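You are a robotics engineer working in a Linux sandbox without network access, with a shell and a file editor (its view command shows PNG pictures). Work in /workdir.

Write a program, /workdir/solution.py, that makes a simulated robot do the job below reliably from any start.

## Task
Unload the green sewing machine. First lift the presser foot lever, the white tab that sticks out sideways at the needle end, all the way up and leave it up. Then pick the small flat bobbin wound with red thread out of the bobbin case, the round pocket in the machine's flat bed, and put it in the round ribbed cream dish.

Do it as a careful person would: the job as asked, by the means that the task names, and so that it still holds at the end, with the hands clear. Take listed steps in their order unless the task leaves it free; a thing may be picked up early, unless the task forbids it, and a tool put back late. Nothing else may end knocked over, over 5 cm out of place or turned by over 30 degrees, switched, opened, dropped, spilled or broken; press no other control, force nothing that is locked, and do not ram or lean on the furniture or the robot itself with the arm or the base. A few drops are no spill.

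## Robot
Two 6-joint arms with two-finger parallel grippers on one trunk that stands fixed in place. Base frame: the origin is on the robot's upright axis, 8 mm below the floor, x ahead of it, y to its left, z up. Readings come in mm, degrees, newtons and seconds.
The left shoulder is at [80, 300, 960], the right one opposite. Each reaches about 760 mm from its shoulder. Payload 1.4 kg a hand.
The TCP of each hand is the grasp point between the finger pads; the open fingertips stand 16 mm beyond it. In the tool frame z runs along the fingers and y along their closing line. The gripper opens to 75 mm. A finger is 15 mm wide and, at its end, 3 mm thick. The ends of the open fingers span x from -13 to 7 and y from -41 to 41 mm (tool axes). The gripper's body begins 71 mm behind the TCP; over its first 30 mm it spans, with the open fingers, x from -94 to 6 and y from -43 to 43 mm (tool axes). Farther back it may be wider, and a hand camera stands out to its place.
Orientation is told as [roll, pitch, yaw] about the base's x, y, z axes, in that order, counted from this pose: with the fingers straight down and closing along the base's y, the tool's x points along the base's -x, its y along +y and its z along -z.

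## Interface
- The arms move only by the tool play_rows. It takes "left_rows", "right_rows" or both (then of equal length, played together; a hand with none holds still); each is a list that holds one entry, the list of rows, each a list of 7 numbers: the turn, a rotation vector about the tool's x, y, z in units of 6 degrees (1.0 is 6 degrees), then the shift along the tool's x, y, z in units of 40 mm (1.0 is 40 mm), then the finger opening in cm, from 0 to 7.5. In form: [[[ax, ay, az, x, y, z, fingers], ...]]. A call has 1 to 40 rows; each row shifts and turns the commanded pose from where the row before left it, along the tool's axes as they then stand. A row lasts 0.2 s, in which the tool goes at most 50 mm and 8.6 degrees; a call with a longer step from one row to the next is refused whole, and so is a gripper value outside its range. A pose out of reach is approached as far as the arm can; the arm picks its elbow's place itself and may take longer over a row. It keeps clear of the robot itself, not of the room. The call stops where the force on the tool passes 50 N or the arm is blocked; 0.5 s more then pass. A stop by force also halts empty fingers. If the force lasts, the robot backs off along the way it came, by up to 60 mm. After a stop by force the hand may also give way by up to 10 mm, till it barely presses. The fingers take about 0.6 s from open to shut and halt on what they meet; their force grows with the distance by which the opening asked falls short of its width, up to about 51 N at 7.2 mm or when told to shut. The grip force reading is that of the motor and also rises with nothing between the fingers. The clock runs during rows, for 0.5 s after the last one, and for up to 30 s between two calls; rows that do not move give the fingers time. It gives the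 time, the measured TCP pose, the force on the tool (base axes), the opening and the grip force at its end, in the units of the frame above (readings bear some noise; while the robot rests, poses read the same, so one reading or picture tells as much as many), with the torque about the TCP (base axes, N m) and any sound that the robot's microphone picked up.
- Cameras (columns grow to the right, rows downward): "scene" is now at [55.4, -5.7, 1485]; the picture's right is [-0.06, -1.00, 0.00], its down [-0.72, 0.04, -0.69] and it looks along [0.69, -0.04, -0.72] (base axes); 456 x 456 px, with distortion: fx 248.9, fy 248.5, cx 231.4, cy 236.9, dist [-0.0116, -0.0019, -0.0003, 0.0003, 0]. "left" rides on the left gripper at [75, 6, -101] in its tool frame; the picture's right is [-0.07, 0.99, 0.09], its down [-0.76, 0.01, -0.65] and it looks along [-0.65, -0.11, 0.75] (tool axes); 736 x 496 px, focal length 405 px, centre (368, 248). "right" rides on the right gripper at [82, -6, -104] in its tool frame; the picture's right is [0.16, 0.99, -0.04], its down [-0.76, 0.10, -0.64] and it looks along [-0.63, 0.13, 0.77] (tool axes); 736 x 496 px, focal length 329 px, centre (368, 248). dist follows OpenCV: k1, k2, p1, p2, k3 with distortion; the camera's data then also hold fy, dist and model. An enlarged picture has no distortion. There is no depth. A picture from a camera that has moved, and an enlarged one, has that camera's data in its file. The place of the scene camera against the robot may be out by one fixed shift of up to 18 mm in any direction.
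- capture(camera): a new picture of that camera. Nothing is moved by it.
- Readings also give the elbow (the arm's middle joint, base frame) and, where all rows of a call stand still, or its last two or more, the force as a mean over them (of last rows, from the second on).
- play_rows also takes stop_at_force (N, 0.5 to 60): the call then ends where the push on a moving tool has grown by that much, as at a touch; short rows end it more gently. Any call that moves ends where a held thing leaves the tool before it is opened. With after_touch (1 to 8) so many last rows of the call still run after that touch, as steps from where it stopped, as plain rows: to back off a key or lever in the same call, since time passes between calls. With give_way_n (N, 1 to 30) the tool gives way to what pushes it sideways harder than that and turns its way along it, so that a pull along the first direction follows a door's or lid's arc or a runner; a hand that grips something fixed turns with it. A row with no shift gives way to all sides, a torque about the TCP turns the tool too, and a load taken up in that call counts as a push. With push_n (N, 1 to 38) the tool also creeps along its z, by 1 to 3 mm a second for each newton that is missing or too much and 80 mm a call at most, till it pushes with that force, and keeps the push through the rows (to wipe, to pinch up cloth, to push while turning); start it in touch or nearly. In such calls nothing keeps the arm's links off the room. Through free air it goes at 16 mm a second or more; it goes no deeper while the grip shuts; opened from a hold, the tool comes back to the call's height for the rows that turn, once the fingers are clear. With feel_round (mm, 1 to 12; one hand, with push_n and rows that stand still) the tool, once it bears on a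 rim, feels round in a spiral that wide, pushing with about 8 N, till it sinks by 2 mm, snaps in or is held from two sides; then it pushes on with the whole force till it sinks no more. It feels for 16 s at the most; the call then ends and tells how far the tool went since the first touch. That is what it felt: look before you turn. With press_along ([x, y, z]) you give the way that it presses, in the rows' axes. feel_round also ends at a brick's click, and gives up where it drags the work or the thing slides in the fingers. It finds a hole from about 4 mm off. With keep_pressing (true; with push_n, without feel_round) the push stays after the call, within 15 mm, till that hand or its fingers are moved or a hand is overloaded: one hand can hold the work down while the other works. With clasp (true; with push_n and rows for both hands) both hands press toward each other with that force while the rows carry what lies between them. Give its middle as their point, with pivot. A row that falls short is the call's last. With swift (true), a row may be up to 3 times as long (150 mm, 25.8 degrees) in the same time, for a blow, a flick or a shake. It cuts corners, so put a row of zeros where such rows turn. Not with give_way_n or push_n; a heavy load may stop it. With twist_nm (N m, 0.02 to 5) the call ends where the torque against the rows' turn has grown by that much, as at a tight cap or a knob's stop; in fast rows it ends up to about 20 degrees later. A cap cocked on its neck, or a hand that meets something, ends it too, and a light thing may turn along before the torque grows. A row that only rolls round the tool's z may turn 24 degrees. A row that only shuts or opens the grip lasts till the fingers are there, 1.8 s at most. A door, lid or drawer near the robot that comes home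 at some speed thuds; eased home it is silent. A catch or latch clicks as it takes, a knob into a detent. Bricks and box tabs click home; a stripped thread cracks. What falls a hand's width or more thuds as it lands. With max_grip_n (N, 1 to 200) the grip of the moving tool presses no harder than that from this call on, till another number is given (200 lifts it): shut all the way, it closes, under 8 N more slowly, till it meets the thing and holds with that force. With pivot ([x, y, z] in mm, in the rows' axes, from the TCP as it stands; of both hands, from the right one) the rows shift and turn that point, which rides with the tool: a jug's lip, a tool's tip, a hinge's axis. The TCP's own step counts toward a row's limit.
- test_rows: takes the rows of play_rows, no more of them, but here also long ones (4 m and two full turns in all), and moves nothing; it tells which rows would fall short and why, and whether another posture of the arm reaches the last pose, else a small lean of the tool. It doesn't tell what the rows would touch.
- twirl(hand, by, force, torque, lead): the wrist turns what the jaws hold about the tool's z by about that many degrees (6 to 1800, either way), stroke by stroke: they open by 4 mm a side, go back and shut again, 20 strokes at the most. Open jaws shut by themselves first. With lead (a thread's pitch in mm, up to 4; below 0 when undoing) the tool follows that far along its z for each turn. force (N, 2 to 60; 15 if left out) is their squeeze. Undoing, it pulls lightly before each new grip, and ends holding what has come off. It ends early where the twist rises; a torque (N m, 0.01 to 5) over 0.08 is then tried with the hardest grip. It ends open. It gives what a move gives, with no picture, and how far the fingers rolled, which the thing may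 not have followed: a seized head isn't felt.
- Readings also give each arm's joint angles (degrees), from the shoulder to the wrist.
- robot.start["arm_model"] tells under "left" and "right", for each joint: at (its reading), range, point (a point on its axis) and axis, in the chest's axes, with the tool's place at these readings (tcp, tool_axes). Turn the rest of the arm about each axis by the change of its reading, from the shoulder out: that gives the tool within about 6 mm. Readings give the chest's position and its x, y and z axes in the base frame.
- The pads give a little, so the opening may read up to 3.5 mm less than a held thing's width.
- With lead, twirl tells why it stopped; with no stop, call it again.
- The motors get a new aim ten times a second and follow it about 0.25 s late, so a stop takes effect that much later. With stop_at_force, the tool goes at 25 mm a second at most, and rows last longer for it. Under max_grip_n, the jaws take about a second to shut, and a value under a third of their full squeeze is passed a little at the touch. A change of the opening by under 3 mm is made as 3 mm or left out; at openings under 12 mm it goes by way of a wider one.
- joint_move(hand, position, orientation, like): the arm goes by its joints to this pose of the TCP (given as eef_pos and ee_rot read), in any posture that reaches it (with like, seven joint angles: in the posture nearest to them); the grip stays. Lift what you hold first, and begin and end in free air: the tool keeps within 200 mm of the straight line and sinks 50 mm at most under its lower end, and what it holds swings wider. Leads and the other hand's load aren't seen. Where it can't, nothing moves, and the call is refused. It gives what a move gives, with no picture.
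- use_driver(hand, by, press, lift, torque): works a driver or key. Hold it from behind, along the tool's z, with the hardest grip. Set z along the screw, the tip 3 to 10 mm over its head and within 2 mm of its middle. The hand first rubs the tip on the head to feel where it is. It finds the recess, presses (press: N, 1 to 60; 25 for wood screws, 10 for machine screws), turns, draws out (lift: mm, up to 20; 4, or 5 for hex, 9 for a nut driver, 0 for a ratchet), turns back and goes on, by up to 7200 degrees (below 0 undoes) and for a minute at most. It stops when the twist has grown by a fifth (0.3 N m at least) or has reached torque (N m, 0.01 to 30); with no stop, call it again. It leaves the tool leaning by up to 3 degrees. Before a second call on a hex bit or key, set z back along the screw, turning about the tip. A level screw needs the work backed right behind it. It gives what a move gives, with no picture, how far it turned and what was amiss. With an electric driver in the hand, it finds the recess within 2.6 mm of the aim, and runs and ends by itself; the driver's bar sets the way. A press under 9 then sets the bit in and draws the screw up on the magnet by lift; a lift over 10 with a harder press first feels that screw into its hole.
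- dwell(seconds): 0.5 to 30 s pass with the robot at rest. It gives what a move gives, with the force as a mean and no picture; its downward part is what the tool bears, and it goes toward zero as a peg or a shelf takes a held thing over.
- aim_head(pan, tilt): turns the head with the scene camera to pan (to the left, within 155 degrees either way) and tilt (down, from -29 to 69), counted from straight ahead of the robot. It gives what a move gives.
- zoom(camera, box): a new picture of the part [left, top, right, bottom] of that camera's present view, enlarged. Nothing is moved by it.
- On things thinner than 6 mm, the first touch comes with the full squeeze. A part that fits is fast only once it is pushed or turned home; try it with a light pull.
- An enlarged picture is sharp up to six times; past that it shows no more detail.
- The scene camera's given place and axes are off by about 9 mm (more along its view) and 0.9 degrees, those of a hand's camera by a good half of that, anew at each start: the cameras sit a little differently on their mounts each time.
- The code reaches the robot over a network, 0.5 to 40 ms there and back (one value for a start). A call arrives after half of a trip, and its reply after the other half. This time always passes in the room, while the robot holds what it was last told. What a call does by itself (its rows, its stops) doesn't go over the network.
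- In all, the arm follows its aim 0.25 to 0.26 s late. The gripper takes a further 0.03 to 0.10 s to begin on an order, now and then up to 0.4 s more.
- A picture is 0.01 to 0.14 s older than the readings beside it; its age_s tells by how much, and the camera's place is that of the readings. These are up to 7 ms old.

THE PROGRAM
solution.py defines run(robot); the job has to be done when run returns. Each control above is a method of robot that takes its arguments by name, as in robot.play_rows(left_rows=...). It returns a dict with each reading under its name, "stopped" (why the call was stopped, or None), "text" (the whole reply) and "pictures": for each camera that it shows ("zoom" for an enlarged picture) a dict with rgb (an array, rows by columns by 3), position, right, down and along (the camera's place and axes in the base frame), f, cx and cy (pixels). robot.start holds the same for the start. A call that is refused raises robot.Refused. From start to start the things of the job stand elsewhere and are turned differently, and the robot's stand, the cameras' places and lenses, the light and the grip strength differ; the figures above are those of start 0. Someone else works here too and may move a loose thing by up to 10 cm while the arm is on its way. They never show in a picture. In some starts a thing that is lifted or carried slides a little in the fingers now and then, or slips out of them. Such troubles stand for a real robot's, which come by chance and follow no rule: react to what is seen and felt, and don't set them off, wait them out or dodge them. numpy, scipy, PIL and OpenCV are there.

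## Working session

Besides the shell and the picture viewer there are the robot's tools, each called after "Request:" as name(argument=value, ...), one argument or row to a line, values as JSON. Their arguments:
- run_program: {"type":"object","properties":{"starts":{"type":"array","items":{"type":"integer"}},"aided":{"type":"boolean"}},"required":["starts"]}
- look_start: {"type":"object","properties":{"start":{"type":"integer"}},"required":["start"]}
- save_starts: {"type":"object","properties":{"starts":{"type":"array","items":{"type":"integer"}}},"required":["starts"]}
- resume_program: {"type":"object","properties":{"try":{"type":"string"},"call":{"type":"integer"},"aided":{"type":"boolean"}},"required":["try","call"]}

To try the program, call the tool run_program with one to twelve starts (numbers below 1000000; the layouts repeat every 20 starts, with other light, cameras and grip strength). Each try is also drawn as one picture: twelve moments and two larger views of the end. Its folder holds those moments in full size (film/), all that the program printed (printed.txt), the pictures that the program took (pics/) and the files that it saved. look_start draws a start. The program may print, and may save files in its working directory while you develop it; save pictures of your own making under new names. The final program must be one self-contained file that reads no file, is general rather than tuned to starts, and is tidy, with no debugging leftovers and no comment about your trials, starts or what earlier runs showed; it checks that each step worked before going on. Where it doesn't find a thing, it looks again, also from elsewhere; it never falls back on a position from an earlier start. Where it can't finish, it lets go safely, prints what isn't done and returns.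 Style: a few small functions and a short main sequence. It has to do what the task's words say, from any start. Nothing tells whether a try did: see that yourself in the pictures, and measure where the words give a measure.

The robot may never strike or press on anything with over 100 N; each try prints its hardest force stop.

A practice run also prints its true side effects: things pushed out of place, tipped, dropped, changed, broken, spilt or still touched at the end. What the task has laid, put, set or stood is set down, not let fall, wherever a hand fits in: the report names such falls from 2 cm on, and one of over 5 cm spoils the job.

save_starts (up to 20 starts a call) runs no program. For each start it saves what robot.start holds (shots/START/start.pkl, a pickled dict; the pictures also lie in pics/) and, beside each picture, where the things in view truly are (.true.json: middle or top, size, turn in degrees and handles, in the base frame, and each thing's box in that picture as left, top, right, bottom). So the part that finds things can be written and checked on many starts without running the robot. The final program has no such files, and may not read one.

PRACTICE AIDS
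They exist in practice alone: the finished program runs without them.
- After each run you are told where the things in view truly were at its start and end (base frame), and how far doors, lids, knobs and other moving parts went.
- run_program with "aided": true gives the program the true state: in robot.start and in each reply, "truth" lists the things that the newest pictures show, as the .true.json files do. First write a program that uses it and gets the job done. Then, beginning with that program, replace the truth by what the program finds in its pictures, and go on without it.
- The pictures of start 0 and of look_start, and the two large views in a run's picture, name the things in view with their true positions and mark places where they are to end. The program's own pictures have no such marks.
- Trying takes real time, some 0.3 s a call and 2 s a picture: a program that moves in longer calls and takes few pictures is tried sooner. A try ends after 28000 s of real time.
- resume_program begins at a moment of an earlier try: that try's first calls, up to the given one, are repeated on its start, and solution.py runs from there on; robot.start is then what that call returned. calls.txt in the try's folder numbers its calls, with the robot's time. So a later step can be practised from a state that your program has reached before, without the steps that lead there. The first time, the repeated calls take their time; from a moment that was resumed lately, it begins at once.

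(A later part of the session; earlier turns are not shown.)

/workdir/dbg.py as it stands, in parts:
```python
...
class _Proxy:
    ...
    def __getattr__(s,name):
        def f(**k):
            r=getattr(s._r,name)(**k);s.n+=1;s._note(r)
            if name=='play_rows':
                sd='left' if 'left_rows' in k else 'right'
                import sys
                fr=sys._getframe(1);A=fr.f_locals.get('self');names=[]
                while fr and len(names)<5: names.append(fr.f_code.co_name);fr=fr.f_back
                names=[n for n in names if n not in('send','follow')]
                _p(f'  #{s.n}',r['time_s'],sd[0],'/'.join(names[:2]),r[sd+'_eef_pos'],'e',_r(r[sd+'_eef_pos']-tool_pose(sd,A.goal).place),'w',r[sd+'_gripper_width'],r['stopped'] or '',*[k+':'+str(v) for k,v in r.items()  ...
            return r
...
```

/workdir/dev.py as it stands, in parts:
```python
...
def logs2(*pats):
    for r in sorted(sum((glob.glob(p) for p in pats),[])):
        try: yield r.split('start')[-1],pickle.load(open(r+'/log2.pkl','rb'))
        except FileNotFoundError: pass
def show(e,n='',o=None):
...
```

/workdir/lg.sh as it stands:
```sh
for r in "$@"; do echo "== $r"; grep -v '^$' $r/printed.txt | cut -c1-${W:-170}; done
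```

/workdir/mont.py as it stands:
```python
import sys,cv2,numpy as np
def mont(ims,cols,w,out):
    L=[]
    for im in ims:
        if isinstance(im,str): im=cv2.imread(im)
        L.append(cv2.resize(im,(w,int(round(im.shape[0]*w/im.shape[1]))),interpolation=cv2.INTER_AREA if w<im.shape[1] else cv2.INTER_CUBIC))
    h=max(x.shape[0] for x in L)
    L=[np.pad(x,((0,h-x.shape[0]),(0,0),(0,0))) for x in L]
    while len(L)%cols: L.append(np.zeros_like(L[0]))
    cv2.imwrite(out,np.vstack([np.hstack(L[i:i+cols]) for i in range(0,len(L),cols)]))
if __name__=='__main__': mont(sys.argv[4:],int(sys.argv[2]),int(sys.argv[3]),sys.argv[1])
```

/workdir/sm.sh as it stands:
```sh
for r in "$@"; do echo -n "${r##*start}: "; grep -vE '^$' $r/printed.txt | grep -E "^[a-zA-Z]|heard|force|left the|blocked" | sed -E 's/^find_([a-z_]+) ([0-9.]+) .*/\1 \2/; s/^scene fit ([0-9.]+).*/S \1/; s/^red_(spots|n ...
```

```bash
cd /workdir; cat > s2.sh <<'E'
sh sm.sh "$@" | sed 's/red_in_dish/rid/g; s/Trouble: /T:/g; s/the bobbin/tb/g; s/  heard:/ /g; s/lever_rise/L/g' | cut -c1-${W:-700}
E
sh s2.sh runs/018_start*
```

```text
100: S.9 f.77 m.82 m.86 #22 w41.9 click m.85 L 12.5 S.91 f.96 m.89 b.85 b.84 b.86 TESTDROP.14 T:test drop S.89 rid.0 m.76 b.71 b.69 b.77 b.78 d.95 d.94 d.81 rid 1.0 
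107: S.86 f.8 m.82 m.81 #17 w30.0 click m.76 L 12.0 S.84 f.99 m.67 b.86 b.85 b.27 T:tb is not in the fingers S.86 rid.0 m.65 b.85 b.29 b.0 TESTDROP.62 #75 w39.5 thud T:test drop S.85 rid.0 m.85 b.71 b.72 b.73 d.72 d.87 d.73 rid 1.0 
110: S.81 f.6 m.91 m.88 #18 w30.2 click m.91 L 12.0 S.81 f.97 m.75 b.72 b.79 b.86 b.89 b.86 TESTDROP.67 #64 w40.0 thud T:test drop S.79 rid.0 m.75 b.88 b.46 b.25 d.79 d.83 d.61 rid 1.0 
112: S.92 f.75 m.87 m.83 #19 w32.8 click m.83 L 11.5 S.91 f.58 m.77 b.85 b.83 b.76 TESTDROP.15 T:test drop S.89 rid.0 f.85 m.71 b.0 T:tb was not found S.91 rid.0 m.7 b.0 T:tb was not found S.91 rid.0 m.71 b.0 T:tb was not found S.92 rid.0 m.66 b.0 T:tb was not found S.9 rid.0 m.49 b.0 T:tb was not found S.9 rid.0 m.74 b.0 T:tb was not found S.91 rid.0 m.49 b.0 T:tb was not found Not done: the lever is up, but tb is not in the dish. 
117: #1 w59.9 stopped in row 10 (left hand): the arm was blocked (hand on something outside); the commanded pose is T:stopped in row 10 (left hand): the arm was blocked (hand on something outside); the commanded pose is #2 w59.9 stopped in row 3 (left hand): the arm was blocked; the commanded pose is now the measured one the lef T:stopped in row 3 (left hand): the arm was blocked; the commanded pose is now the measured one #3 w59.9 stopped in row 5 (left hand): the arm was blocked; the commanded pose is now the measured one the lef T:stopped in row 5 (left hand): the arm was blocked; the commanded pose is now the measured one S.87 f.52 m.95 m.84 #23 w38.3 click hardest press of base,trunk or
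121: S.77 f.78 m.91 m.89 #21 w34.4 click m.88 L 12.0 S.81 f.96 m.83 b.72 b.73 b.82 TESTDROP.27 T:test drop S.75 rid.0 rid.0 rid.0 m.79 d.64 rid.0 m.74 b.78 b.75 b.78 d.62 d.75 d.74 rid 1.0 
```

```bash
cd /workdir; grep -E "blocked|hardest|send_home" runs/018_start117/printed.txt | grep -v ^Trouble | cut -c1-420; grep -l "hardest" runs/01[1-8]*/printed.txt; ls runs/018_start117/film; python - <<'E'
import cv2,glob
from mont import mont
F=sorted(glob.glob('runs/018_start117/film/*'))
mont([cv2.imread(F[0]),cv2.imread(F[1]),cv2.imread(F[-1])],3,620,'v/a.png')
E
```

```text
  #1 2.4 l send_home/survey [367.1,246.1,901.9] e [123.1,-120.9,3.7] w 59.9 stopped in row 10 (left hand): the arm was blocked (hand on something outside); the commanded pose is now the measured one the left forearm leant on something,up to 16 N: stops so far:1
  #2 3.6 l send_home/survey [355.7,254.0,902.0] e [111.7,-113.0,3.8] w 59.9 stopped in row 3 (left hand): the arm was blocked; the commanded pose is now the measured one the left forearm leant on something,up to 29 N: stops so far:2
  #3 4.9 l send_home/survey [329.5,274.0,901.9] e [85.5,-93.0,3.7] w 59.9 stopped in row 5 (left hand): the arm was blocked; the commanded pose is now the measured one the left forearm leant on something,up to 40 N: hardest press of base,trunk or arm so far:34 N stops so far:3
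  #4 7.3 l send_home/survey [257.0,367.4,903.6] e [13.0,0.4,5.4] w 59.6  the left forearm leant on something,up to 9 N: hardest press of base,trunk or arm so far:34 N stops so far:3
  #5 10.8 r send_home/survey [243.5,-366.4,897.2] e [-0.5,0.6,-1.0] w 59.9  hardest press of base,trunk or arm so far:34 N stops so far:3
  #10 20.3 r travel/_travel [615.8,40.7,915.1] e [-1.4,-1.3,0.1] w 46.1  hardest press of base,trunk or arm so far:34 N stops so far:3
  #14 23.7 r line/reach [656.8,48.6,879.0] e [-2.1,2.7,1.0] w 0.0  hardest press of base,trunk or arm so far:34 N stops so far:3
  #15 24.7 r reach/lift_lever [658.6,46.6,878.7] e [-0.3,0.7,0.7] w 0.0  hardest press of base,trunk or arm so far:34 N stops so far:3
  #17 27.9 r line/reach [691.9,60.5,863.0] e [-3.2,2.6,1.0] w 0.0  hardest press of base,trunk or arm so far:34 N stops so far:3
  #18 28.9 r reach/lift_lever [695.5,59.0,862.1] e [0.4,1.1,0.1] w 0.0  hardest press of base,trunk or arm so far:34 N stops so far:3
  #19 30.0 r fingers/spread_under_tab [694.6,58.5,860.3] e [-0.5,0.6,-1.7] w 22.0  hardest press of base,trunk or arm so far:34 N stops so far:3
  #20 31.1 r fingers/spread_under_tab [693.9,58.6,858.8] e [-1.2,0.7,-3.2] w 25.4  hardest press of base,trunk or arm so far:34 N stops so far:3
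  #21 32.1 r fingers/spread_under_tab [694.4,58.7,859.8] e [-0.7,0.8,-2.2] w 28.3  hardest press of base,trunk or arm so far:34 N stops so far:3
  #22 33.2 r fingers/spread_under_tab [695.2,59.8,861.9] e [0.1,1.9,-0.1] w 33.3  hardest press of base,trunk or arm so far:34 N stops so far:3
  #23 34.4 r fingers/spread_under_tab [696.0,60.2,864.3] e [0.9,2.3,2.3] w 38.3  heard:click hardest press of base,trunk or arm so far:34 N stops so far:3
  #24 35.3 r fingers/spread_under_tab [695.8,60.2,864.8] e [0.7,2.3,2.8] w 39.8  hardest press of base,trunk or arm so far:34 N stops so far:3
  #25 36.6 r fingers/lift_lever [695.4,60.3,862.9] e [0.3,2.4,0.9] w 14.4  hardest press of base,trunk or arm so far:34 N stops so far:3
  #26 39.8 r line/lift_lever [634.8,35.9,897.4] e [-1.7,0.4,-0.6] w 14.4  hardest press of base,trunk or arm so far:34 N stops so far:3
  #28 48.2 r send_home/survey [245.0,-367.4,897.3] e [1.0,-0.4,-0.9] w 14.4  hardest press of base,trunk or arm so far:34 N stops so far:3
  #37 57.9 r travel/_travel [698.1,-143.1,902.4] e [-1.9,0.4,-1.8] w 40.3  hardest press of base,trunk or arm so far:34 N stops so far:3
  #43 63.1 r line/reach [742.8,-114.1,879.1] e [-1.0,-0.5,0.9] w 40.3  hardest press of base,trunk or arm so far:34 N stops so far:3
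  #46 64.7 r line/reach [736.3,-113.0,855.6] e [-1.0,-0.3,-0.8] w 40.3  hardest press of base,trunk or arm so far:34 N stops so far:3
  #47 66.5 r line/straddle_bobbin [736.3,-111.8,848.0] e [-1.0,0.9,3.6] w 40.3  hardest press of base,trunk or arm so far:34 N stops so far:3
  #50 69.0 r fingers/pick_bobbin [736.1,-110.7,847.7] e [-1.2,2.0,3.3] w 19.1  hardest press of base,trunk or arm so far:34 N stops so far:3
  #51 70.7 r line/rise [736.7,-112.0,877.6] e [-0.6,0.7,-1.8] w 19.1  hardest press of base,trunk or arm so far:34 N stops so far:3
  #52 73.1 r _travel/carry_to_dish [705.9,-109.9,926.5] e [-1.3,-1.3,-3.8] w 19.1  hardest press of base,trunk or arm so far:34 N stops so far:3
  #53 75.3 r _travel/carry_to_dish [609.8,-104.5,929.9] e [-1.4,2.7,-0.9] w 40.1  hardest press of base,trunk or arm so far:34 N stops so far:3
  #54 76.4 r fingers/_travel [606.5,-105.2,928.9] e [-4.7,2.0,-1.9] w 0.0  hardest press of base,trunk or arm so far:34 N stops so far:3
  #55 82.8 r send_home/survey [242.2,-365.4,897.3] e [-1.8,1.6,-0.9] w 0.0  hardest press of base,trunk or arm so far:34 N stops so far:3
  #62 93.0 r travel/_travel [620.4,-148.7,859.9] e [-1.2,0.2,2.2] w 40.0  hardest press of base,trunk or arm so far:34 N stops so far:3
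  #66 97.0 r line/reach [653.8,-112.6,809.0] e [-2.7,1.5,0.6] w 40.0  hardest press of base,trunk or arm so far:34 N stops so far:3
  #67 97.9 r reach/straddle_bobbin [656.7,-113.1,808.1] e [0.2,1.0,-0.3] w 40.0  hardest press of base,trunk or arm so far:34 N stops so far:3
  #70 99.2 r line/reach [649.5,-116.2,801.0] e [-4.0,0.5,-5.7] w 40.0  hardest press of base,trunk or arm so far:34 N stops so far:3
  #71 100.2 r reach/straddle_bobbin [652.0,-116.4,805.9] e [-1.5,0.3,-0.8] w 40.0  hardest press of base,trunk or arm so far:34 N stops so far:3
  #72 101.1 r reach/straddle_bobbin [656.3,-115.2,810.1] e [2.8,1.5,3.4] w 40.0  hardest press of base,trunk or arm so far:34 N stops so far:3
  #73 102.0 r reach/straddle_bobbin [653.2,-116.4,807.6] e [-0.3,0.3,0.9] w 40.0  hardest press of base,trunk or arm so far:34 N stops so far:3
  #74 103.8 r line/straddle_bobbin [651.4,-116.0,794.0] e [-2.1,0.7,-0.7] w 40.0  hardest press of base,trunk or arm so far:34 N stops so far:3
  #77 105.2 r fingers/pick_bobbin [651.7,-115.9,794.0] e [-1.8,0.8,-0.7] w 19.1  hardest press of base,trunk or arm so far:34 N stops so far:3
  #78 107.0 r line/rise [652.3,-116.3,827.5] e [-1.2,0.4,-2.2] w 19.1  hardest press of base,trunk or arm so far:34 N stops so far:3
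  #79 111.7 r travel/_travel [480.2,-98.1,899.8] e [-2.3,0.4,-2.5] w 19.1  hardest press of base,trunk or arm so far:34 N stops so far:3
  #81 115.0 r line/reach [494.2,-95.4,862.7] e [-2.1,2.3,-1.1] w 19.1  hardest press of base,trunk or arm so far:34 N stops so far:3
  #82 115.9 r reach/carry_to_dish [495.5,-98.4,862.4] e [-0.8,-0.7,-1.4] w 19.1  hardest press of base,trunk or arm so far:34 N stops so far:3
  #84 117.8 r line/set_down [496.6,-97.6,863.1] e [-2.5,-0.1,-0.6] w 19.1  hardest press of base,trunk or arm so far:34 N stops so far:3
  #85 119.8 r line/reach [497.6,-96.8,824.0] e [-1.5,0.7,0.3] w 19.1  hardest press of base,trunk or arm so far:34 N stops so far:3
  #86 120.7 r reach/set_down [498.2,-96.9,823.1] e [-0.9,0.6,-0.6] w 19.1  hardest press of base,trunk or arm so far:34 N stops so far:3
  #87 122.4 r line/set_down [497.0,-96.9,809.3] e [-2.1,0.6,0.6] w 19.1  hardest press of base,trunk or arm so far:34 N stops so far:3
  #88 123.6 r fingers/set_down [497.1,-96.8,808.6] e [-2.0,0.7,-0.1] w 30.1  hardest press of base,trunk or arm so far:34 N stops so far:3
  #89 126.1 r line/rise [496.2,-97.8,875.4] e [-2.9,-0.3,-3.3] w 30.1  hardest press of base,trunk or arm so far:34 N stops so far:3
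  #90 131.8 r travel/_travel [487.5,-103.9,895.3] e [-1.5,1.4,-1.5] w 30.1  hardest press of base,trunk or arm so far:34 N stops so far:3
  #92 138.0 r send_home/withdraw [242.5,-365.2,897.2] e [-1.5,1.8,-1.0] w 30.1  hardest press of base,trunk or arm so far:34 N stops so far:3
runs/018_start117/printed.txt
00_0s.png
01_13s.png
02_28s.png
03_33s.png
04_48s.png
05_63s.png
06_75s.png
07_93s.png
08_104s.png
09_112s.png
10_126s.png
11_138s.png
```

View /workdir/v/a.png

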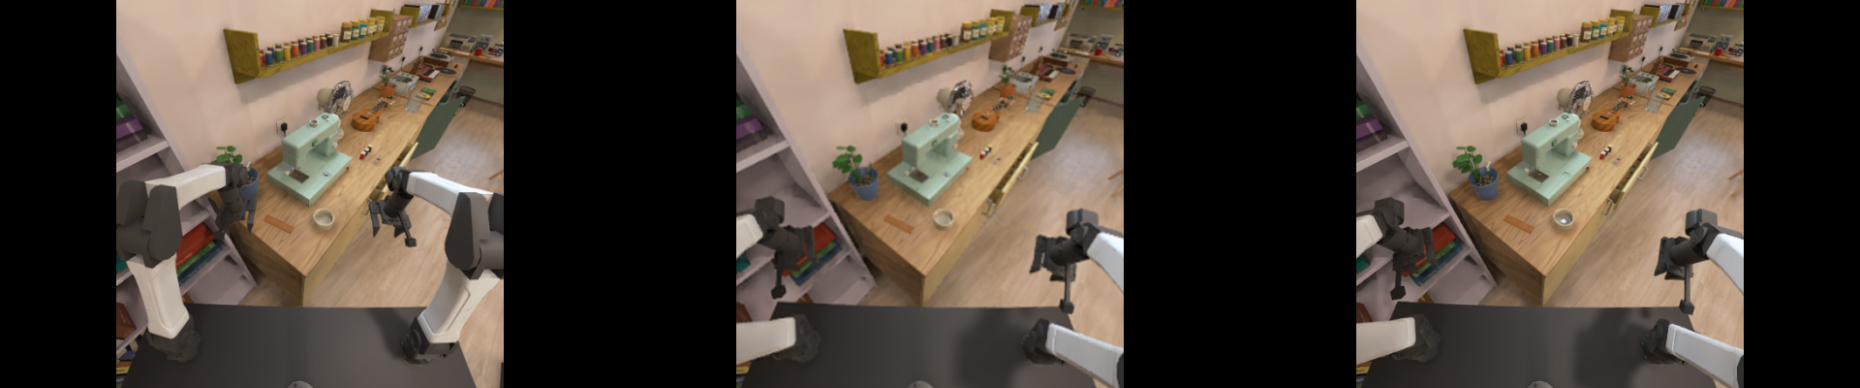

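```bash
cd /workdir; sed -i "s/'truth','pictures','stopped')/'truth','pictures','stopped','hardest','stops so')/" dbg.py; W=130 sh lg.sh runs/018_start107 | awk '/lever_rise/{f=1} /TESTDROP/{f=0} f' | grep -vE "send_home|find_machine 0|scene|red_|lever"; W=130 sh lg.sh runs/018_start112 | awk '/TESTDROP/{f=1} f' | grep -vE "send_home|find_machine 0|scene|lever" | head -12; cat > t27.py <<'E'
exec(open('dev.py').read())
ims=[]
for n,L in logs2('runs/018_start107'):
    E=[e for e in L if e['name']=='find_bobbin'];ims+=[show(E[i],n) for i in (1,2,4)]
for n,L in logs2('runs/018_start112'):
    ims.append(show([e for e in L if e['name']=='red_spots'][2],n))
    E=[e for e in L if e['name']=='find_machine_near'];ims+=[show(E[i],n) for i in (4,)]
    E=[e for e in L if e['name']=='find_bobbin'];ims+=[show(E[i],n) for i in (3,)]
mont(ims,3,560,'v/a.png')
E
python t27.py
```

```text
  #31 50.5 r travel/_travel [707.8,-188.3,897.3] e [0.1,-0.6,0.5] w 39.9 
find_fingers 0.99 [-0.0,0.4,-0.1] up [40.7,29.7] yaw -143.6 
find_machine_near 0.67 [749.1,-146.3,829.5] up [2.3,0.7] yaw 47.2 
find_bobbin 0.86 [748.1,-146.2,829.4] up [2.2,0.8] yaw 47.2 
  #37 55.7 r line/reach [741.5,-152.9,884.0] e [1.5,-0.5,0.5] w 39.9 
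  #38 56.6 r reach/straddle_bobbin [737.4,-152.6,874.7] e [-2.6,-0.2,-8.8] w 39.9 
  #39 57.7 r reach/straddle_bobbin [737.9,-153.3,880.3] e [-2.1,-0.9,-3.2] w 39.9 
  #40 58.6 r reach/straddle_bobbin [739.1,-152.5,880.4] e [-0.9,-0.1,-3.1] w 39.9 
find_bobbin 0.85 [744.0,-157.4,843.4] up [2.1,0.9] yaw 47.2 
  #43 60.5 r line/reach [734.9,-163.7,861.8] e [-1.0,-0.1,-1.9] w 39.9 
  #44 62.2 r line/straddle_bobbin [736.7,-164.4,853.0] e [0.8,-0.8,1.3] w 39.9 
find_bobbin 0.27 [752.4,-152.2,845.3] up [2.3,0.6] yaw 47.2 
  #47 64.7 r fingers/pick_bobbin [739.2,-168.7,861.5] e [3.3,-5.1,9.8] w 0.0 
  #48 66.5 r line/rise [738.0,-169.5,890.4] e [2.1,-5.9,3.7] w 0.0 
Trouble: the bobbin is not in the fingers
  #56 84.4 r travel/_travel [685.1,-152.6,906.6] e [-1.8,-1.1,-1.1] w 39.9 
find_machine_near 0.65 [735.0,-147.9,835.2] up [2.7,1.8] yaw 46.7 
find_bobbin 0.85 [747.1,-148.6,829.0] up [2.7,1.9] yaw 46.7 
  #60 88.9 r line/reach [737.6,-152.0,883.1] e [0.5,-5.8,0.1] w 39.9 
  #61 89.8 r reach/straddle_bobbin [734.8,-142.6,871.8] e [-2.3,3.6,-11.2] w 39.9 
  #62 90.8 r reach/straddle_bobbin [737.6,-145.0,884.0] e [0.5,1.2,1.0] w 39.9 
find_bobbin 0.29 [730.3,-155.1,841.4] up [13.2,55.4] yaw 166.5 
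  #65 93.9 r line/reach [745.0,-143.0,860.4] e [7.9,3.2,11.1] w 39.9 
  #66 94.8 r reach/straddle_bobbin [741.9,-144.5,860.1] e [4.8,1.7,10.8] w 39.9 
  #67 95.8 r reach/straddle_bobbin [737.3,-145.7,853.5] e [0.2,0.5,4.2] w 39.9 
  #68 96.7 r reach/straddle_bobbin [738.6,-146.9,855.0] e [1.5,-0.7,5.7] w 39.9 
  #69 98.4 r line/straddle_bobbin [746.3,-144.6,852.6] e [9.2,1.6,15.3] w 39.9 
find_bobbin 0.0 [729.8,-144.2,838.4] up [2.7,1.8] yaw 46.7 
  #72 101.2 r fingers/pick_bobbin [747.3,-149.3,851.8] e [10.2,-3.1,14.5] w 18.5 
  #73 103.0 r line/rise [738.8,-151.4,875.2] e [1.7,-5.2,2.9] w 18.5 
TESTDROP 0.15
  #52 72.9 l _travel/carry_to_dish [720.9,242.8,906.7] e [-1.6,0.9,-6.1] w 19.1 
  #53 74.7 l _travel/carry_to_dish [648.0,227.0,909.4] e [-1.6,2.2,-3.5] w 40.0 
  #54 76.0 l fingers/_travel [647.9,227.1,909.4] e [-1.7,2.3,-3.5] w 0.0 
Trouble: test drop
red_in_dish 0.0
red_spots [[-151.0,10.3,5.0],[-478.7,-27.8,5.0]]
  #62 92.7 l travel/_travel [672.8,195.4,865.6] e [-0.1,-0.3,-1.3] w 40.0 
find_fingers 0.85 [-0.0,-0.3,-0.6] up [38.1,18.1] yaw -154.5 
find_machine_near 0.71 [719.2,223.2,786.6] up [-0.1,1.8] yaw 40.6 
red_near [719.2,223.2,786.6]
find_bobbin 0.0 [716.5,211.0,793.5] up [-0.1,1.8] yaw 40.6 
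```

View /workdir/v/a.png

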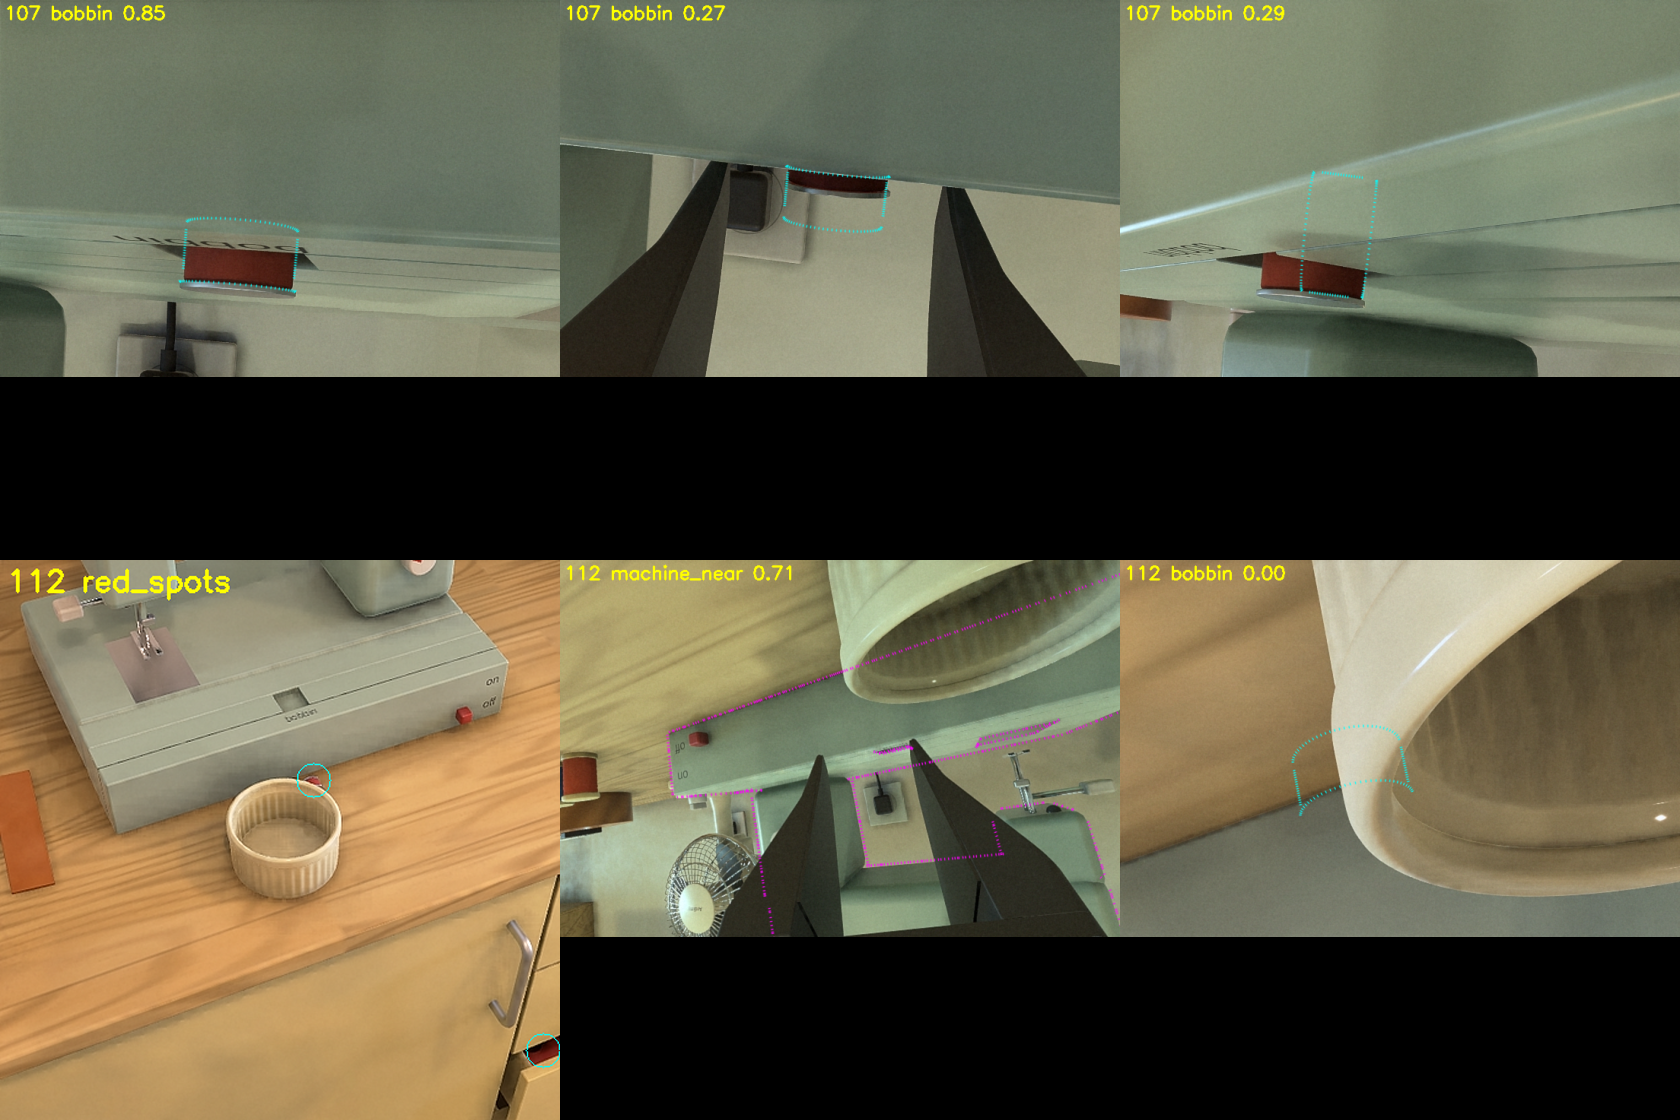

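```bash
cd /workdir && sed -n 1,330p main.py
```

```text
"""Unload the sewing machine: raise the presser foot lever, then move the bobbin to the dish.

Things are found by fitting their outlines to colour edges. The arms are soft and their readings
are off, so each approach is measured anew by the hand's camera, against the fingertips.
Lengths are in mm, angles in degrees. The machine's own frame has its origin on the table under
the middle of the bed, x toward its back, y toward the needle end and z up.
"""
import functools
import itertools
from collections import namedtuple

import cv2
import numpy as np
from scipy.spatial.transform import Rotation

UP = np.array([0.0, 0.0, 1.0])

# The robot. Shapes of the hand are in tool axes; balls are (x, y, z, radius).
ARM_BASE = {"left": np.array([60.0, 300.0, 960.0]), "right": np.array([60.0, -300.0, 960.0])}
SHOULDER_OUT, UPPER_ARM, FOREARM, WRIST_LINK, ELBOW_KINK = 20.0, 264.0, 252.3, 73.9, 13.76
JOINT_LOW, JOINT_HIGH = np.array([-120, -35, 24, -83, -80, -113]), np.array([120, 115, 170, 83, 80, 113])
FINGERS_DOWN = np.diag([-1.0, 1.0, -1.0])
WRIST, CAMERA = np.array([-43.9, 0.0, -166.4]), np.array([84.0, 0.0, -106.0])
HOME = {"left": np.array([20.0, -13, 134, 50, 0, 0]), "right": np.array([-20.0, -13, 134, 50, 0, 0])}
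FINGER_EDGE = np.array([(-17, 0, 1), (-4, 0, 16), (6.2, 0, 16), (6.8, 2.7, 16), (5.8, 7.6, -8)])
FINGER_HULL = np.array([*itertools.product((-5, 8), (-1, 4), [17]), *itertools.product((-70, 10), (-1, 28), [-72])])
PALM_HULL = np.array([*itertools.product((-94, 10), (-50, 50), (-101, -64))])
FINGER_BALLS = np.array([(0, 21, 9, 5), (0, 22, -14, 7), (-4, 23, -40, 11), (-42, 23, -40, 8),
                         (-4, 36, -76, 10), (-84, 36, -76, 10)])
HAND_BALLS = np.array([*FINGER_BALLS, *FINGER_BALLS * [1, -1, 1, 1],
                       (*CAMERA, 20), (35, 0, -110, 10), (-44, 0, -115, 36), (-44, 0, -166, 40)])

# The machine in its own frame. Boxes are (low corner, high corner, rounding).
BODY = [((-135, -190, 0), (-50, 190, 60), 1), ((-65, -190, 0), (135, 190, 60), 6),
        ((-30, -190, 185), (70, 140, 255), 14), ((-35, -190, 55), (75, -90, 200), 14),
        ((-25, 75, 135), (65, 140, 200), 10)]
NEEDLE_ZONE = ((-25, 75, 60), (65, 140, 135), 0)
BED_HALF, BED_TOP = np.array([135, 190]), 60
BED_INLAYS = [((-50, 75), (40, 135)), ((-113, -3), (-87, 23))]
TAB, TAB_TRAVEL = np.array([17.0, 165.0, 110.0]), 13
LEVER = [((-10, -12, -5), (10, 12, 5), 3), ((-3, -45, -3), (3, -10, 3), 2.5)]
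POCKET, RED_SWITCH = np.array([-100.0, 10.0, 60.0]), np.array([-141.0, -145.0, 18.0])
TABLE_HEIGHT = 780

# The bobbin and the dish; the dish's (radius, height) are scaled to what is seen.
THREAD_RADIUS, FLANGE_RADIUS, THREAD_HALF = 9.55, 10.35, 5
DISH_FOOT, DISH_RIM, DISH_MOUTH, SET_DOWN_HEIGHT = (41, 1), (45, 45), (41.5, 45), 18

# Weights of log red, green and blue under which a thing stands out from what is around it.
GREEN, RED, CREAM, DARK = np.array([(-8, 8, 0), (2, -3, 1), (-5, 2, 5), (1, -3, 0)], np.float32)

# A way to hold the hand: the tool's point that is aimed, its roll, its possible and best lean, and axes to shun.
Grip = namedtuple("Grip", "point roll leans best_lean shunned", defaults=[()])
WEDGE = Grip(np.array([-2.0, 0.0, 10.0]), -90, range(66, 80, 2), 72)
PINCH = Grip(np.array([2.0, 0.0, 13.0]), 0, range(10, 68, 2), 20)
PEEK = Grip(np.array([5.0, 0.0, 110.0]), 80, range(0, 68, 4), -40)


class Trouble(Exception):
    """A step did not work."""


# ---------------------------------------------------------------- geometry

def unit(vectors):
    return vectors / np.linalg.norm(vectors, axis=-1, keepdims=True)


def turn(vector):
    return Rotation.from_rotvec(vector, degrees=True).as_matrix()


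def turn_of(matrix):
    return Rotation.from_matrix(matrix).as_rotvec(degrees=True)


def bearing(vector):
    return np.degrees(np.arctan2(vector[1], vector[0]))


def attitude(yaw, lean, roll=0):
    """Tool axes with the fingers leaning from straight down toward the bearing yaw."""
    return turn(yaw * UP) @ turn([0, -lean, 0]) @ FINGERS_DOWN @ turn(roll * UP)


def grid(reaches, steps):
    return np.array([*itertools.product(*(np.arange(-r, r + 0.1, s) for r, s in zip(reaches, steps)))])


class Pose:
    def __init__(self, place, axes):
        self.place, self.axes = np.array(place, float), axes

    def at(self, points):
        return np.asarray(points) @ self.axes.T + self.place

    def own(self, points):
        return (points - self.place) @ np.linalg.inv(self.axes).T

    def moved(self, shift):
        return Pose(self.place + shift, self.axes)

    def backed(self, back, up):
        return self.moved(up * UP - back * self.axes[:, 2])


def chain(side, joints):
    """Shoulder, elbow, knuckle and wrist of an arm, and its tool's axes."""
    swing = turn(joints[0] * UP)
    slopes = np.radians([90, joints[1], joints[1:3].sum() - ELBOW_KINK, joints[1:4].sum()])
    links = np.c_[np.sin(slopes), np.zeros(4), np.cos(slopes)] * np.c_[[SHOULDER_OUT, UPPER_ARM, FOREARM, WRIST_LINK]]
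    hand = Rotation.from_euler("YXZ", [joints[1:4].sum(), -joints[4], joints[5]], degrees=True)
    return ARM_BASE[side] + np.cumsum(links @ swing.T, axis=0), swing @ hand.as_matrix()


def tool_pose(side, joints):
    points, axes = chain(side, joints)
    return Pose(points[-1] - axes @ WRIST, axes)


def joints_for(side, tool):
    wrist = tool.at(WRIST) - ARM_BASE[side]
    swing = turn(bearing(wrist) * UP)
    slope, aside, roll = Rotation.from_matrix(swing.T @ tool.axes).as_euler("YXZ", degrees=True)
    out, _, high = wrist @ swing - turn([0, slope, 0])[:, 2] * WRIST_LINK - [SHOULDER_OUT, 0, 0]
    bend = np.arccos(np.clip((out**2 + high**2 - UPPER_ARM**2 - FOREARM**2) / (2 * UPPER_ARM * FOREARM), -1, 1))
    bend = max(bend, np.radians(JOINT_LOW[2] - ELBOW_KINK))
    shoulder = np.degrees(np.arctan2(out, high) - np.angle(UPPER_ARM + FOREARM * np.exp(1j * bend)))
    elbow = np.degrees(bend) + ELBOW_KINK
    return np.array([bearing(wrist), shoulder, elbow, slope % 360 - shoulder - elbow, -aside, roll])


# ---------------------------------------------------------------- outlines
# An outline is a function of the eye's place in the thing's frame. It gives very short strokes
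# (pairs of points) that run clockwise round the thing as the eye sees it.

def strokes(corners, spacing=np.inf, least=1):
    found = []
    for start, end in itertools.pairwise(np.array(corners, float)):
        count = int(np.linalg.norm(end - start) / spacing) + least
        points = start + (end - start) * np.c_[np.arange(count) + 0.5] / count
        found.append(np.stack([points, points + unit(end - start) / 100], axis=1))
    return np.concatenate(found)


@functools.cache
def box_edges(low, high, rounding):
    """Strokes both ways along each edge of a box, and the sides of the box that meet there."""
    edges, sides = [], []
    for start, end in itertools.permutations(grid((1, 1, 1), (2, 2, 2)), 2):
        if (start != end).sum() == 1:
            edges.append(strokes([np.where(signs > 0, high, low) - signs * rounding for signs in (start, end)], 1.5))
            sides += [start + end] * len(edges[-1])
    return np.concatenate(edges), np.array(sides)


def box_outline(eye, box):
    edges, sides = box_edges(*box)
    outward = unit(np.cross(edges[:, 1] - edges[:, 0], edges[:, 0] - eye))
    return (edges + box[2] * outward[:, None])[(outward * sides >= 0).all(axis=1)]


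def first_hit(eye, points):
    """The share of the way to each point at which the line of sight meets the machine."""
    hits = []
    for low, high, rounding in BODY:
        faces = np.array([low, high]) + np.c_[[1, -1]] * (0.43 * rounding + 0.3)
        shares = (faces[:, None] - eye) / (points - eye)
        enter, leave = shares.min(axis=0).max(axis=1), shares.max(axis=0).min(axis=1)
        hits.append(np.where((enter < leave) & (leave > 0), enter, np.inf))
    return np.min(hits, axis=0)


def machine_outline(eye):
    def in_sight(parts, share):
        shape = np.concatenate(parts)
        cells = np.round(unit(shape[:, 0] - eye) * 100) @ [1, 1e3, 1e6]
        shape = shape[np.unique(cells, return_index=True)[1]]
        return shape[first_hit(eye, shape[:, 0]) >= share]

    inlays = [strokes(np.c_[[a, c, c, a, a], [b, b, d, d, b], [BED_TOP] * 5], 1) for (a, b), (c, d) in BED_INLAYS]
    return np.concatenate([in_sight([box_outline(eye, box) for box in BODY], np.inf), in_sight(inlays, 1)])


def lever_outline(eye):
    return np.concatenate([box_outline(eye, box) for box in LEVER])


def half_ring(eye, radius, height, near=True):
    angles = np.linspace(0, 2 * np.pi, 72, endpoint=False)[:, None] + [0, 1e-3]
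    ring = np.stack([radius * np.cos(angles), radius * np.sin(angles), np.full_like(angles, height)], axis=-1)
    return ring[(ring[:, 0, :2] @ eye[:2] > radius**2) == near]


def flanks(eye, foot, top):
    """The two straight sides of a cone, given (radius, height) at its foot and top."""
    ends = np.array([(top[0], 0, top[1]), (foot[0], 0, foot[1])])
    aside = np.degrees(np.arccos(min(1, top[0] / np.hypot(*eye[:2]))))
    return [strokes(ends[::sign] @ turn((bearing(eye) + sign * aside) * UP).T, least=16) for sign in (-1, 1)]


def thread_outline(eye, sunk):
    """The red band of the bobbin; of one sunk in the pocket, its upper half."""
    ends = [half_ring(eye, FLANGE_RADIUS if sign * eye[2] > THREAD_HALF else THREAD_RADIUS, sign * THREAD_HALF)[:, ::sign]
            for sign in ((1,) if sunk else (1, -1))]
    return np.concatenate(ends + flanks(eye, (THREAD_RADIUS, -1 if sunk else -4), (THREAD_RADIUS, 3)))


def flange_outline(eye):
    return np.concatenate([half_ring(eye, FLANGE_RADIUS, 0, near) for near in (True, False)])


def dish_outline(eye):
    """The dish against the table; from close by, also the inner edge of its near rim."""
    arcs = [half_ring(eye, *DISH_RIM, near=False)[:, ::-1], half_ring(eye, *DISH_FOOT)[:, ::-1]]
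    if np.linalg.norm(eye) < 400:
        arcs.append(half_ring(eye, *DISH_MOUTH))
    return np.concatenate(arcs + flanks(eye, DISH_FOOT, DISH_RIM))


# ---------------------------------------------------------------- seeing

class View:
    """A picture, as logarithms of its colours, with its camera."""

    def __init__(self, picture, camera_error=0):
        self.eye = np.array(picture["position"]) + camera_error
        self.axes = np.array([picture[name] for name in ("right", "down", "along")])
        self.f, self.centre = picture["f"], np.array([picture["cx"], picture["cy"]]) - 0.5
        self.size = np.array(picture["rgb"].shape[1::-1])
        self.colours = np.log(cv2.GaussianBlur(picture["rgb"].astype(np.float32), (0, 0), 0.8) + 10)

    def pixel(self, points):
        seen = (points - self.eye) @ self.axes.T
        return seen[..., :2] / np.maximum(seen[..., 2:], 1) * self.f + self.centre

    def box(self, point, radius):
        """The part of the picture that holds a ball."""
        share = np.clip(2 * radius * self.f / ((point - self.eye) @ self.axes[2]) / self.size[1], 1 / 6, 1)
        corner = np.clip(self.pixel(point) - share * self.size / 2, 0, (1 - share) * self.size)
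        return np.r_[corner, corner + share * self.size].astype(int).tolist()

    def blank(self, points):
        cv2.fillConvexPoly(self.colours, cv2.convexHull(self.pixel(points).astype(np.int32)), (np.nan,) * 3)

    def edge(self, shape):
        """Pixels and outward normals of strokes."""
        ends = self.pixel(shape)
        return ends[..., 0, :], unit(ends[..., 1, :] - ends[..., 0, :])[..., ::-1] * [1, -1]

    def contrast(self, pixels, normals, tint):
        """How much more of the tint there is inside than outside; without one, any change of colour."""
        inside, outside = (cv2.remap(self.colours, (pixels + sign * normals).astype(np.float32), None,
                                     cv2.INTER_LINEAR, borderValue=(np.nan,) * 3) for sign in (-1, 1))
        return 3 * np.linalg.norm(inside - outside, axis=-1) if tint is None else (inside - outside) @ tint


def best(found):
    return max(found, key=lambda scored: scored[0])


def leading(found, count):
    return [pose for _, pose in sorted(found, key=lambda scored: -scored[0])[:count]]


def search(view, outline, tint, guess, shifts, span):
    """Score and pose of the shift that gives an outline most contrast, taken span pixels to each side."""
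    shape = guess.at(outline(guess.own(view.eye)))
    shape = shape[(np.abs(view.pixel(shape[:, 0]) / view.size - 0.5) < 0.8).all(axis=1)]
    if len(shape) < 20:
        return 0, guess
    pixels, normals = view.edge(shape[::len(shape) // 150 + 1] + shifts[:, None, None])
    scores = np.nansum(np.tanh(view.contrast(pixels, normals * span, tint)), axis=1) / pixels.shape[1]
    return scores.max(), guess.moved(shifts[scores.argmax()])


def nearest_edges(view, shape, tint, span):
    """For each stroke the strongest edge within span pixels: its pixel, normal and weight (NaN out of sight)."""
    pixels, normals = view.edge(shape)
    steps = np.linspace(-span, span, 2 * int(2 * span) + 1)
    found = view.contrast(pixels[:, None] + normals[:, None] * steps[:, None], 1.5 * normals[:, None], tint)
    hidden = np.isnan(found[:, len(steps) // 2])
    found = np.nan_to_num(found).clip(0) * (1 - (steps / span) ** 4 / 2)
    weights = np.where(hidden, np.nan, np.tanh(1.5 * found.max(axis=1)) ** 2)
    return pixels + normals * steps[found.argmax(axis=1), None], normals, weights


def fit(view, outline, tint, guess, spans, shift=30, tilt=0, spin=0, stretch=0):
    """Pull an outline onto the edges near it; gives the share of it that lies on one, and the pose.

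    The last four tell how far the guess may be off (mm, degrees, percent of width and height).
    """
    def posed(change):
        return Pose(guess.place + change[:3], turn(change[3:6]) @ guess.axes * (1 + change[[6, 6, 7]] / 100))

    def misses(change):
        return ((view.pixel(posed(change).at(shape[:, 0])) - edges) * normals).sum(axis=1) / span * 4

    prior = 1 / (np.r_[np.broadcast_to(shift, 3), tilt, tilt, spin, stretch, stretch] + 1e-3) ** 2
    change = np.zeros(8)
    for span in spans:
        shape = outline(posed(change).own(view.eye))
        if len(shape) < 20:
            return 0, guess
        edges, normals, weights = nearest_edges(view, posed(change).at(shape), tint, span)
        for _ in range(4):
            miss = misses(change)
            slopes = np.array([misses(change + step) - miss for step in np.eye(8) / 100]) * 100
            trusted = slopes * np.nan_to_num(weights) / (1 + miss**2) ** 2 / 10
            change = change - np.linalg.solve(trusted @ slopes.T + np.diag(prior), trusted @ miss + prior * change)
    on_edge = (np.abs(misses(change)) < 2) & (weights > 0.15)
    return on_edge.sum() / max(np.isfinite(weights).sum(), 40), posed(change)


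def find_machine(view):
    """The machine anywhere on the table."""
    starts = [search(view, machine_outline, GREEN, Pose([x, y, TABLE_HEIGHT], turn(yaw * UP)),
                     grid((120, 120, 0), (20, 20, 1)), view.f / 60)
              for x in (550, 810) for y in (-390, -130, 130, 390) for yaw in range(-110, 111, 10)]
    return best(fit(view, machine_outline, GREEN, start, (8, 5, 3, 3), spin=10) for start in leading(starts, 4))


def find_machine_near(view, guess, spot):
    """The machine from close by, where the guess may be shifted and tipped about one of its spots."""
    def outline(eye):
        return machine_outline(eye + spot) - spot

    starts = [search(view, outline, GREEN, Pose(guess.at(spot), turn(tip) @ guess.axes),
                     grid((40, 40, 40), (8, 8, 8)), view.f / 30)[1]
              for tip in np.vstack([np.zeros(3), grid((3, 3, 3), (6, 6, 6))])]
```

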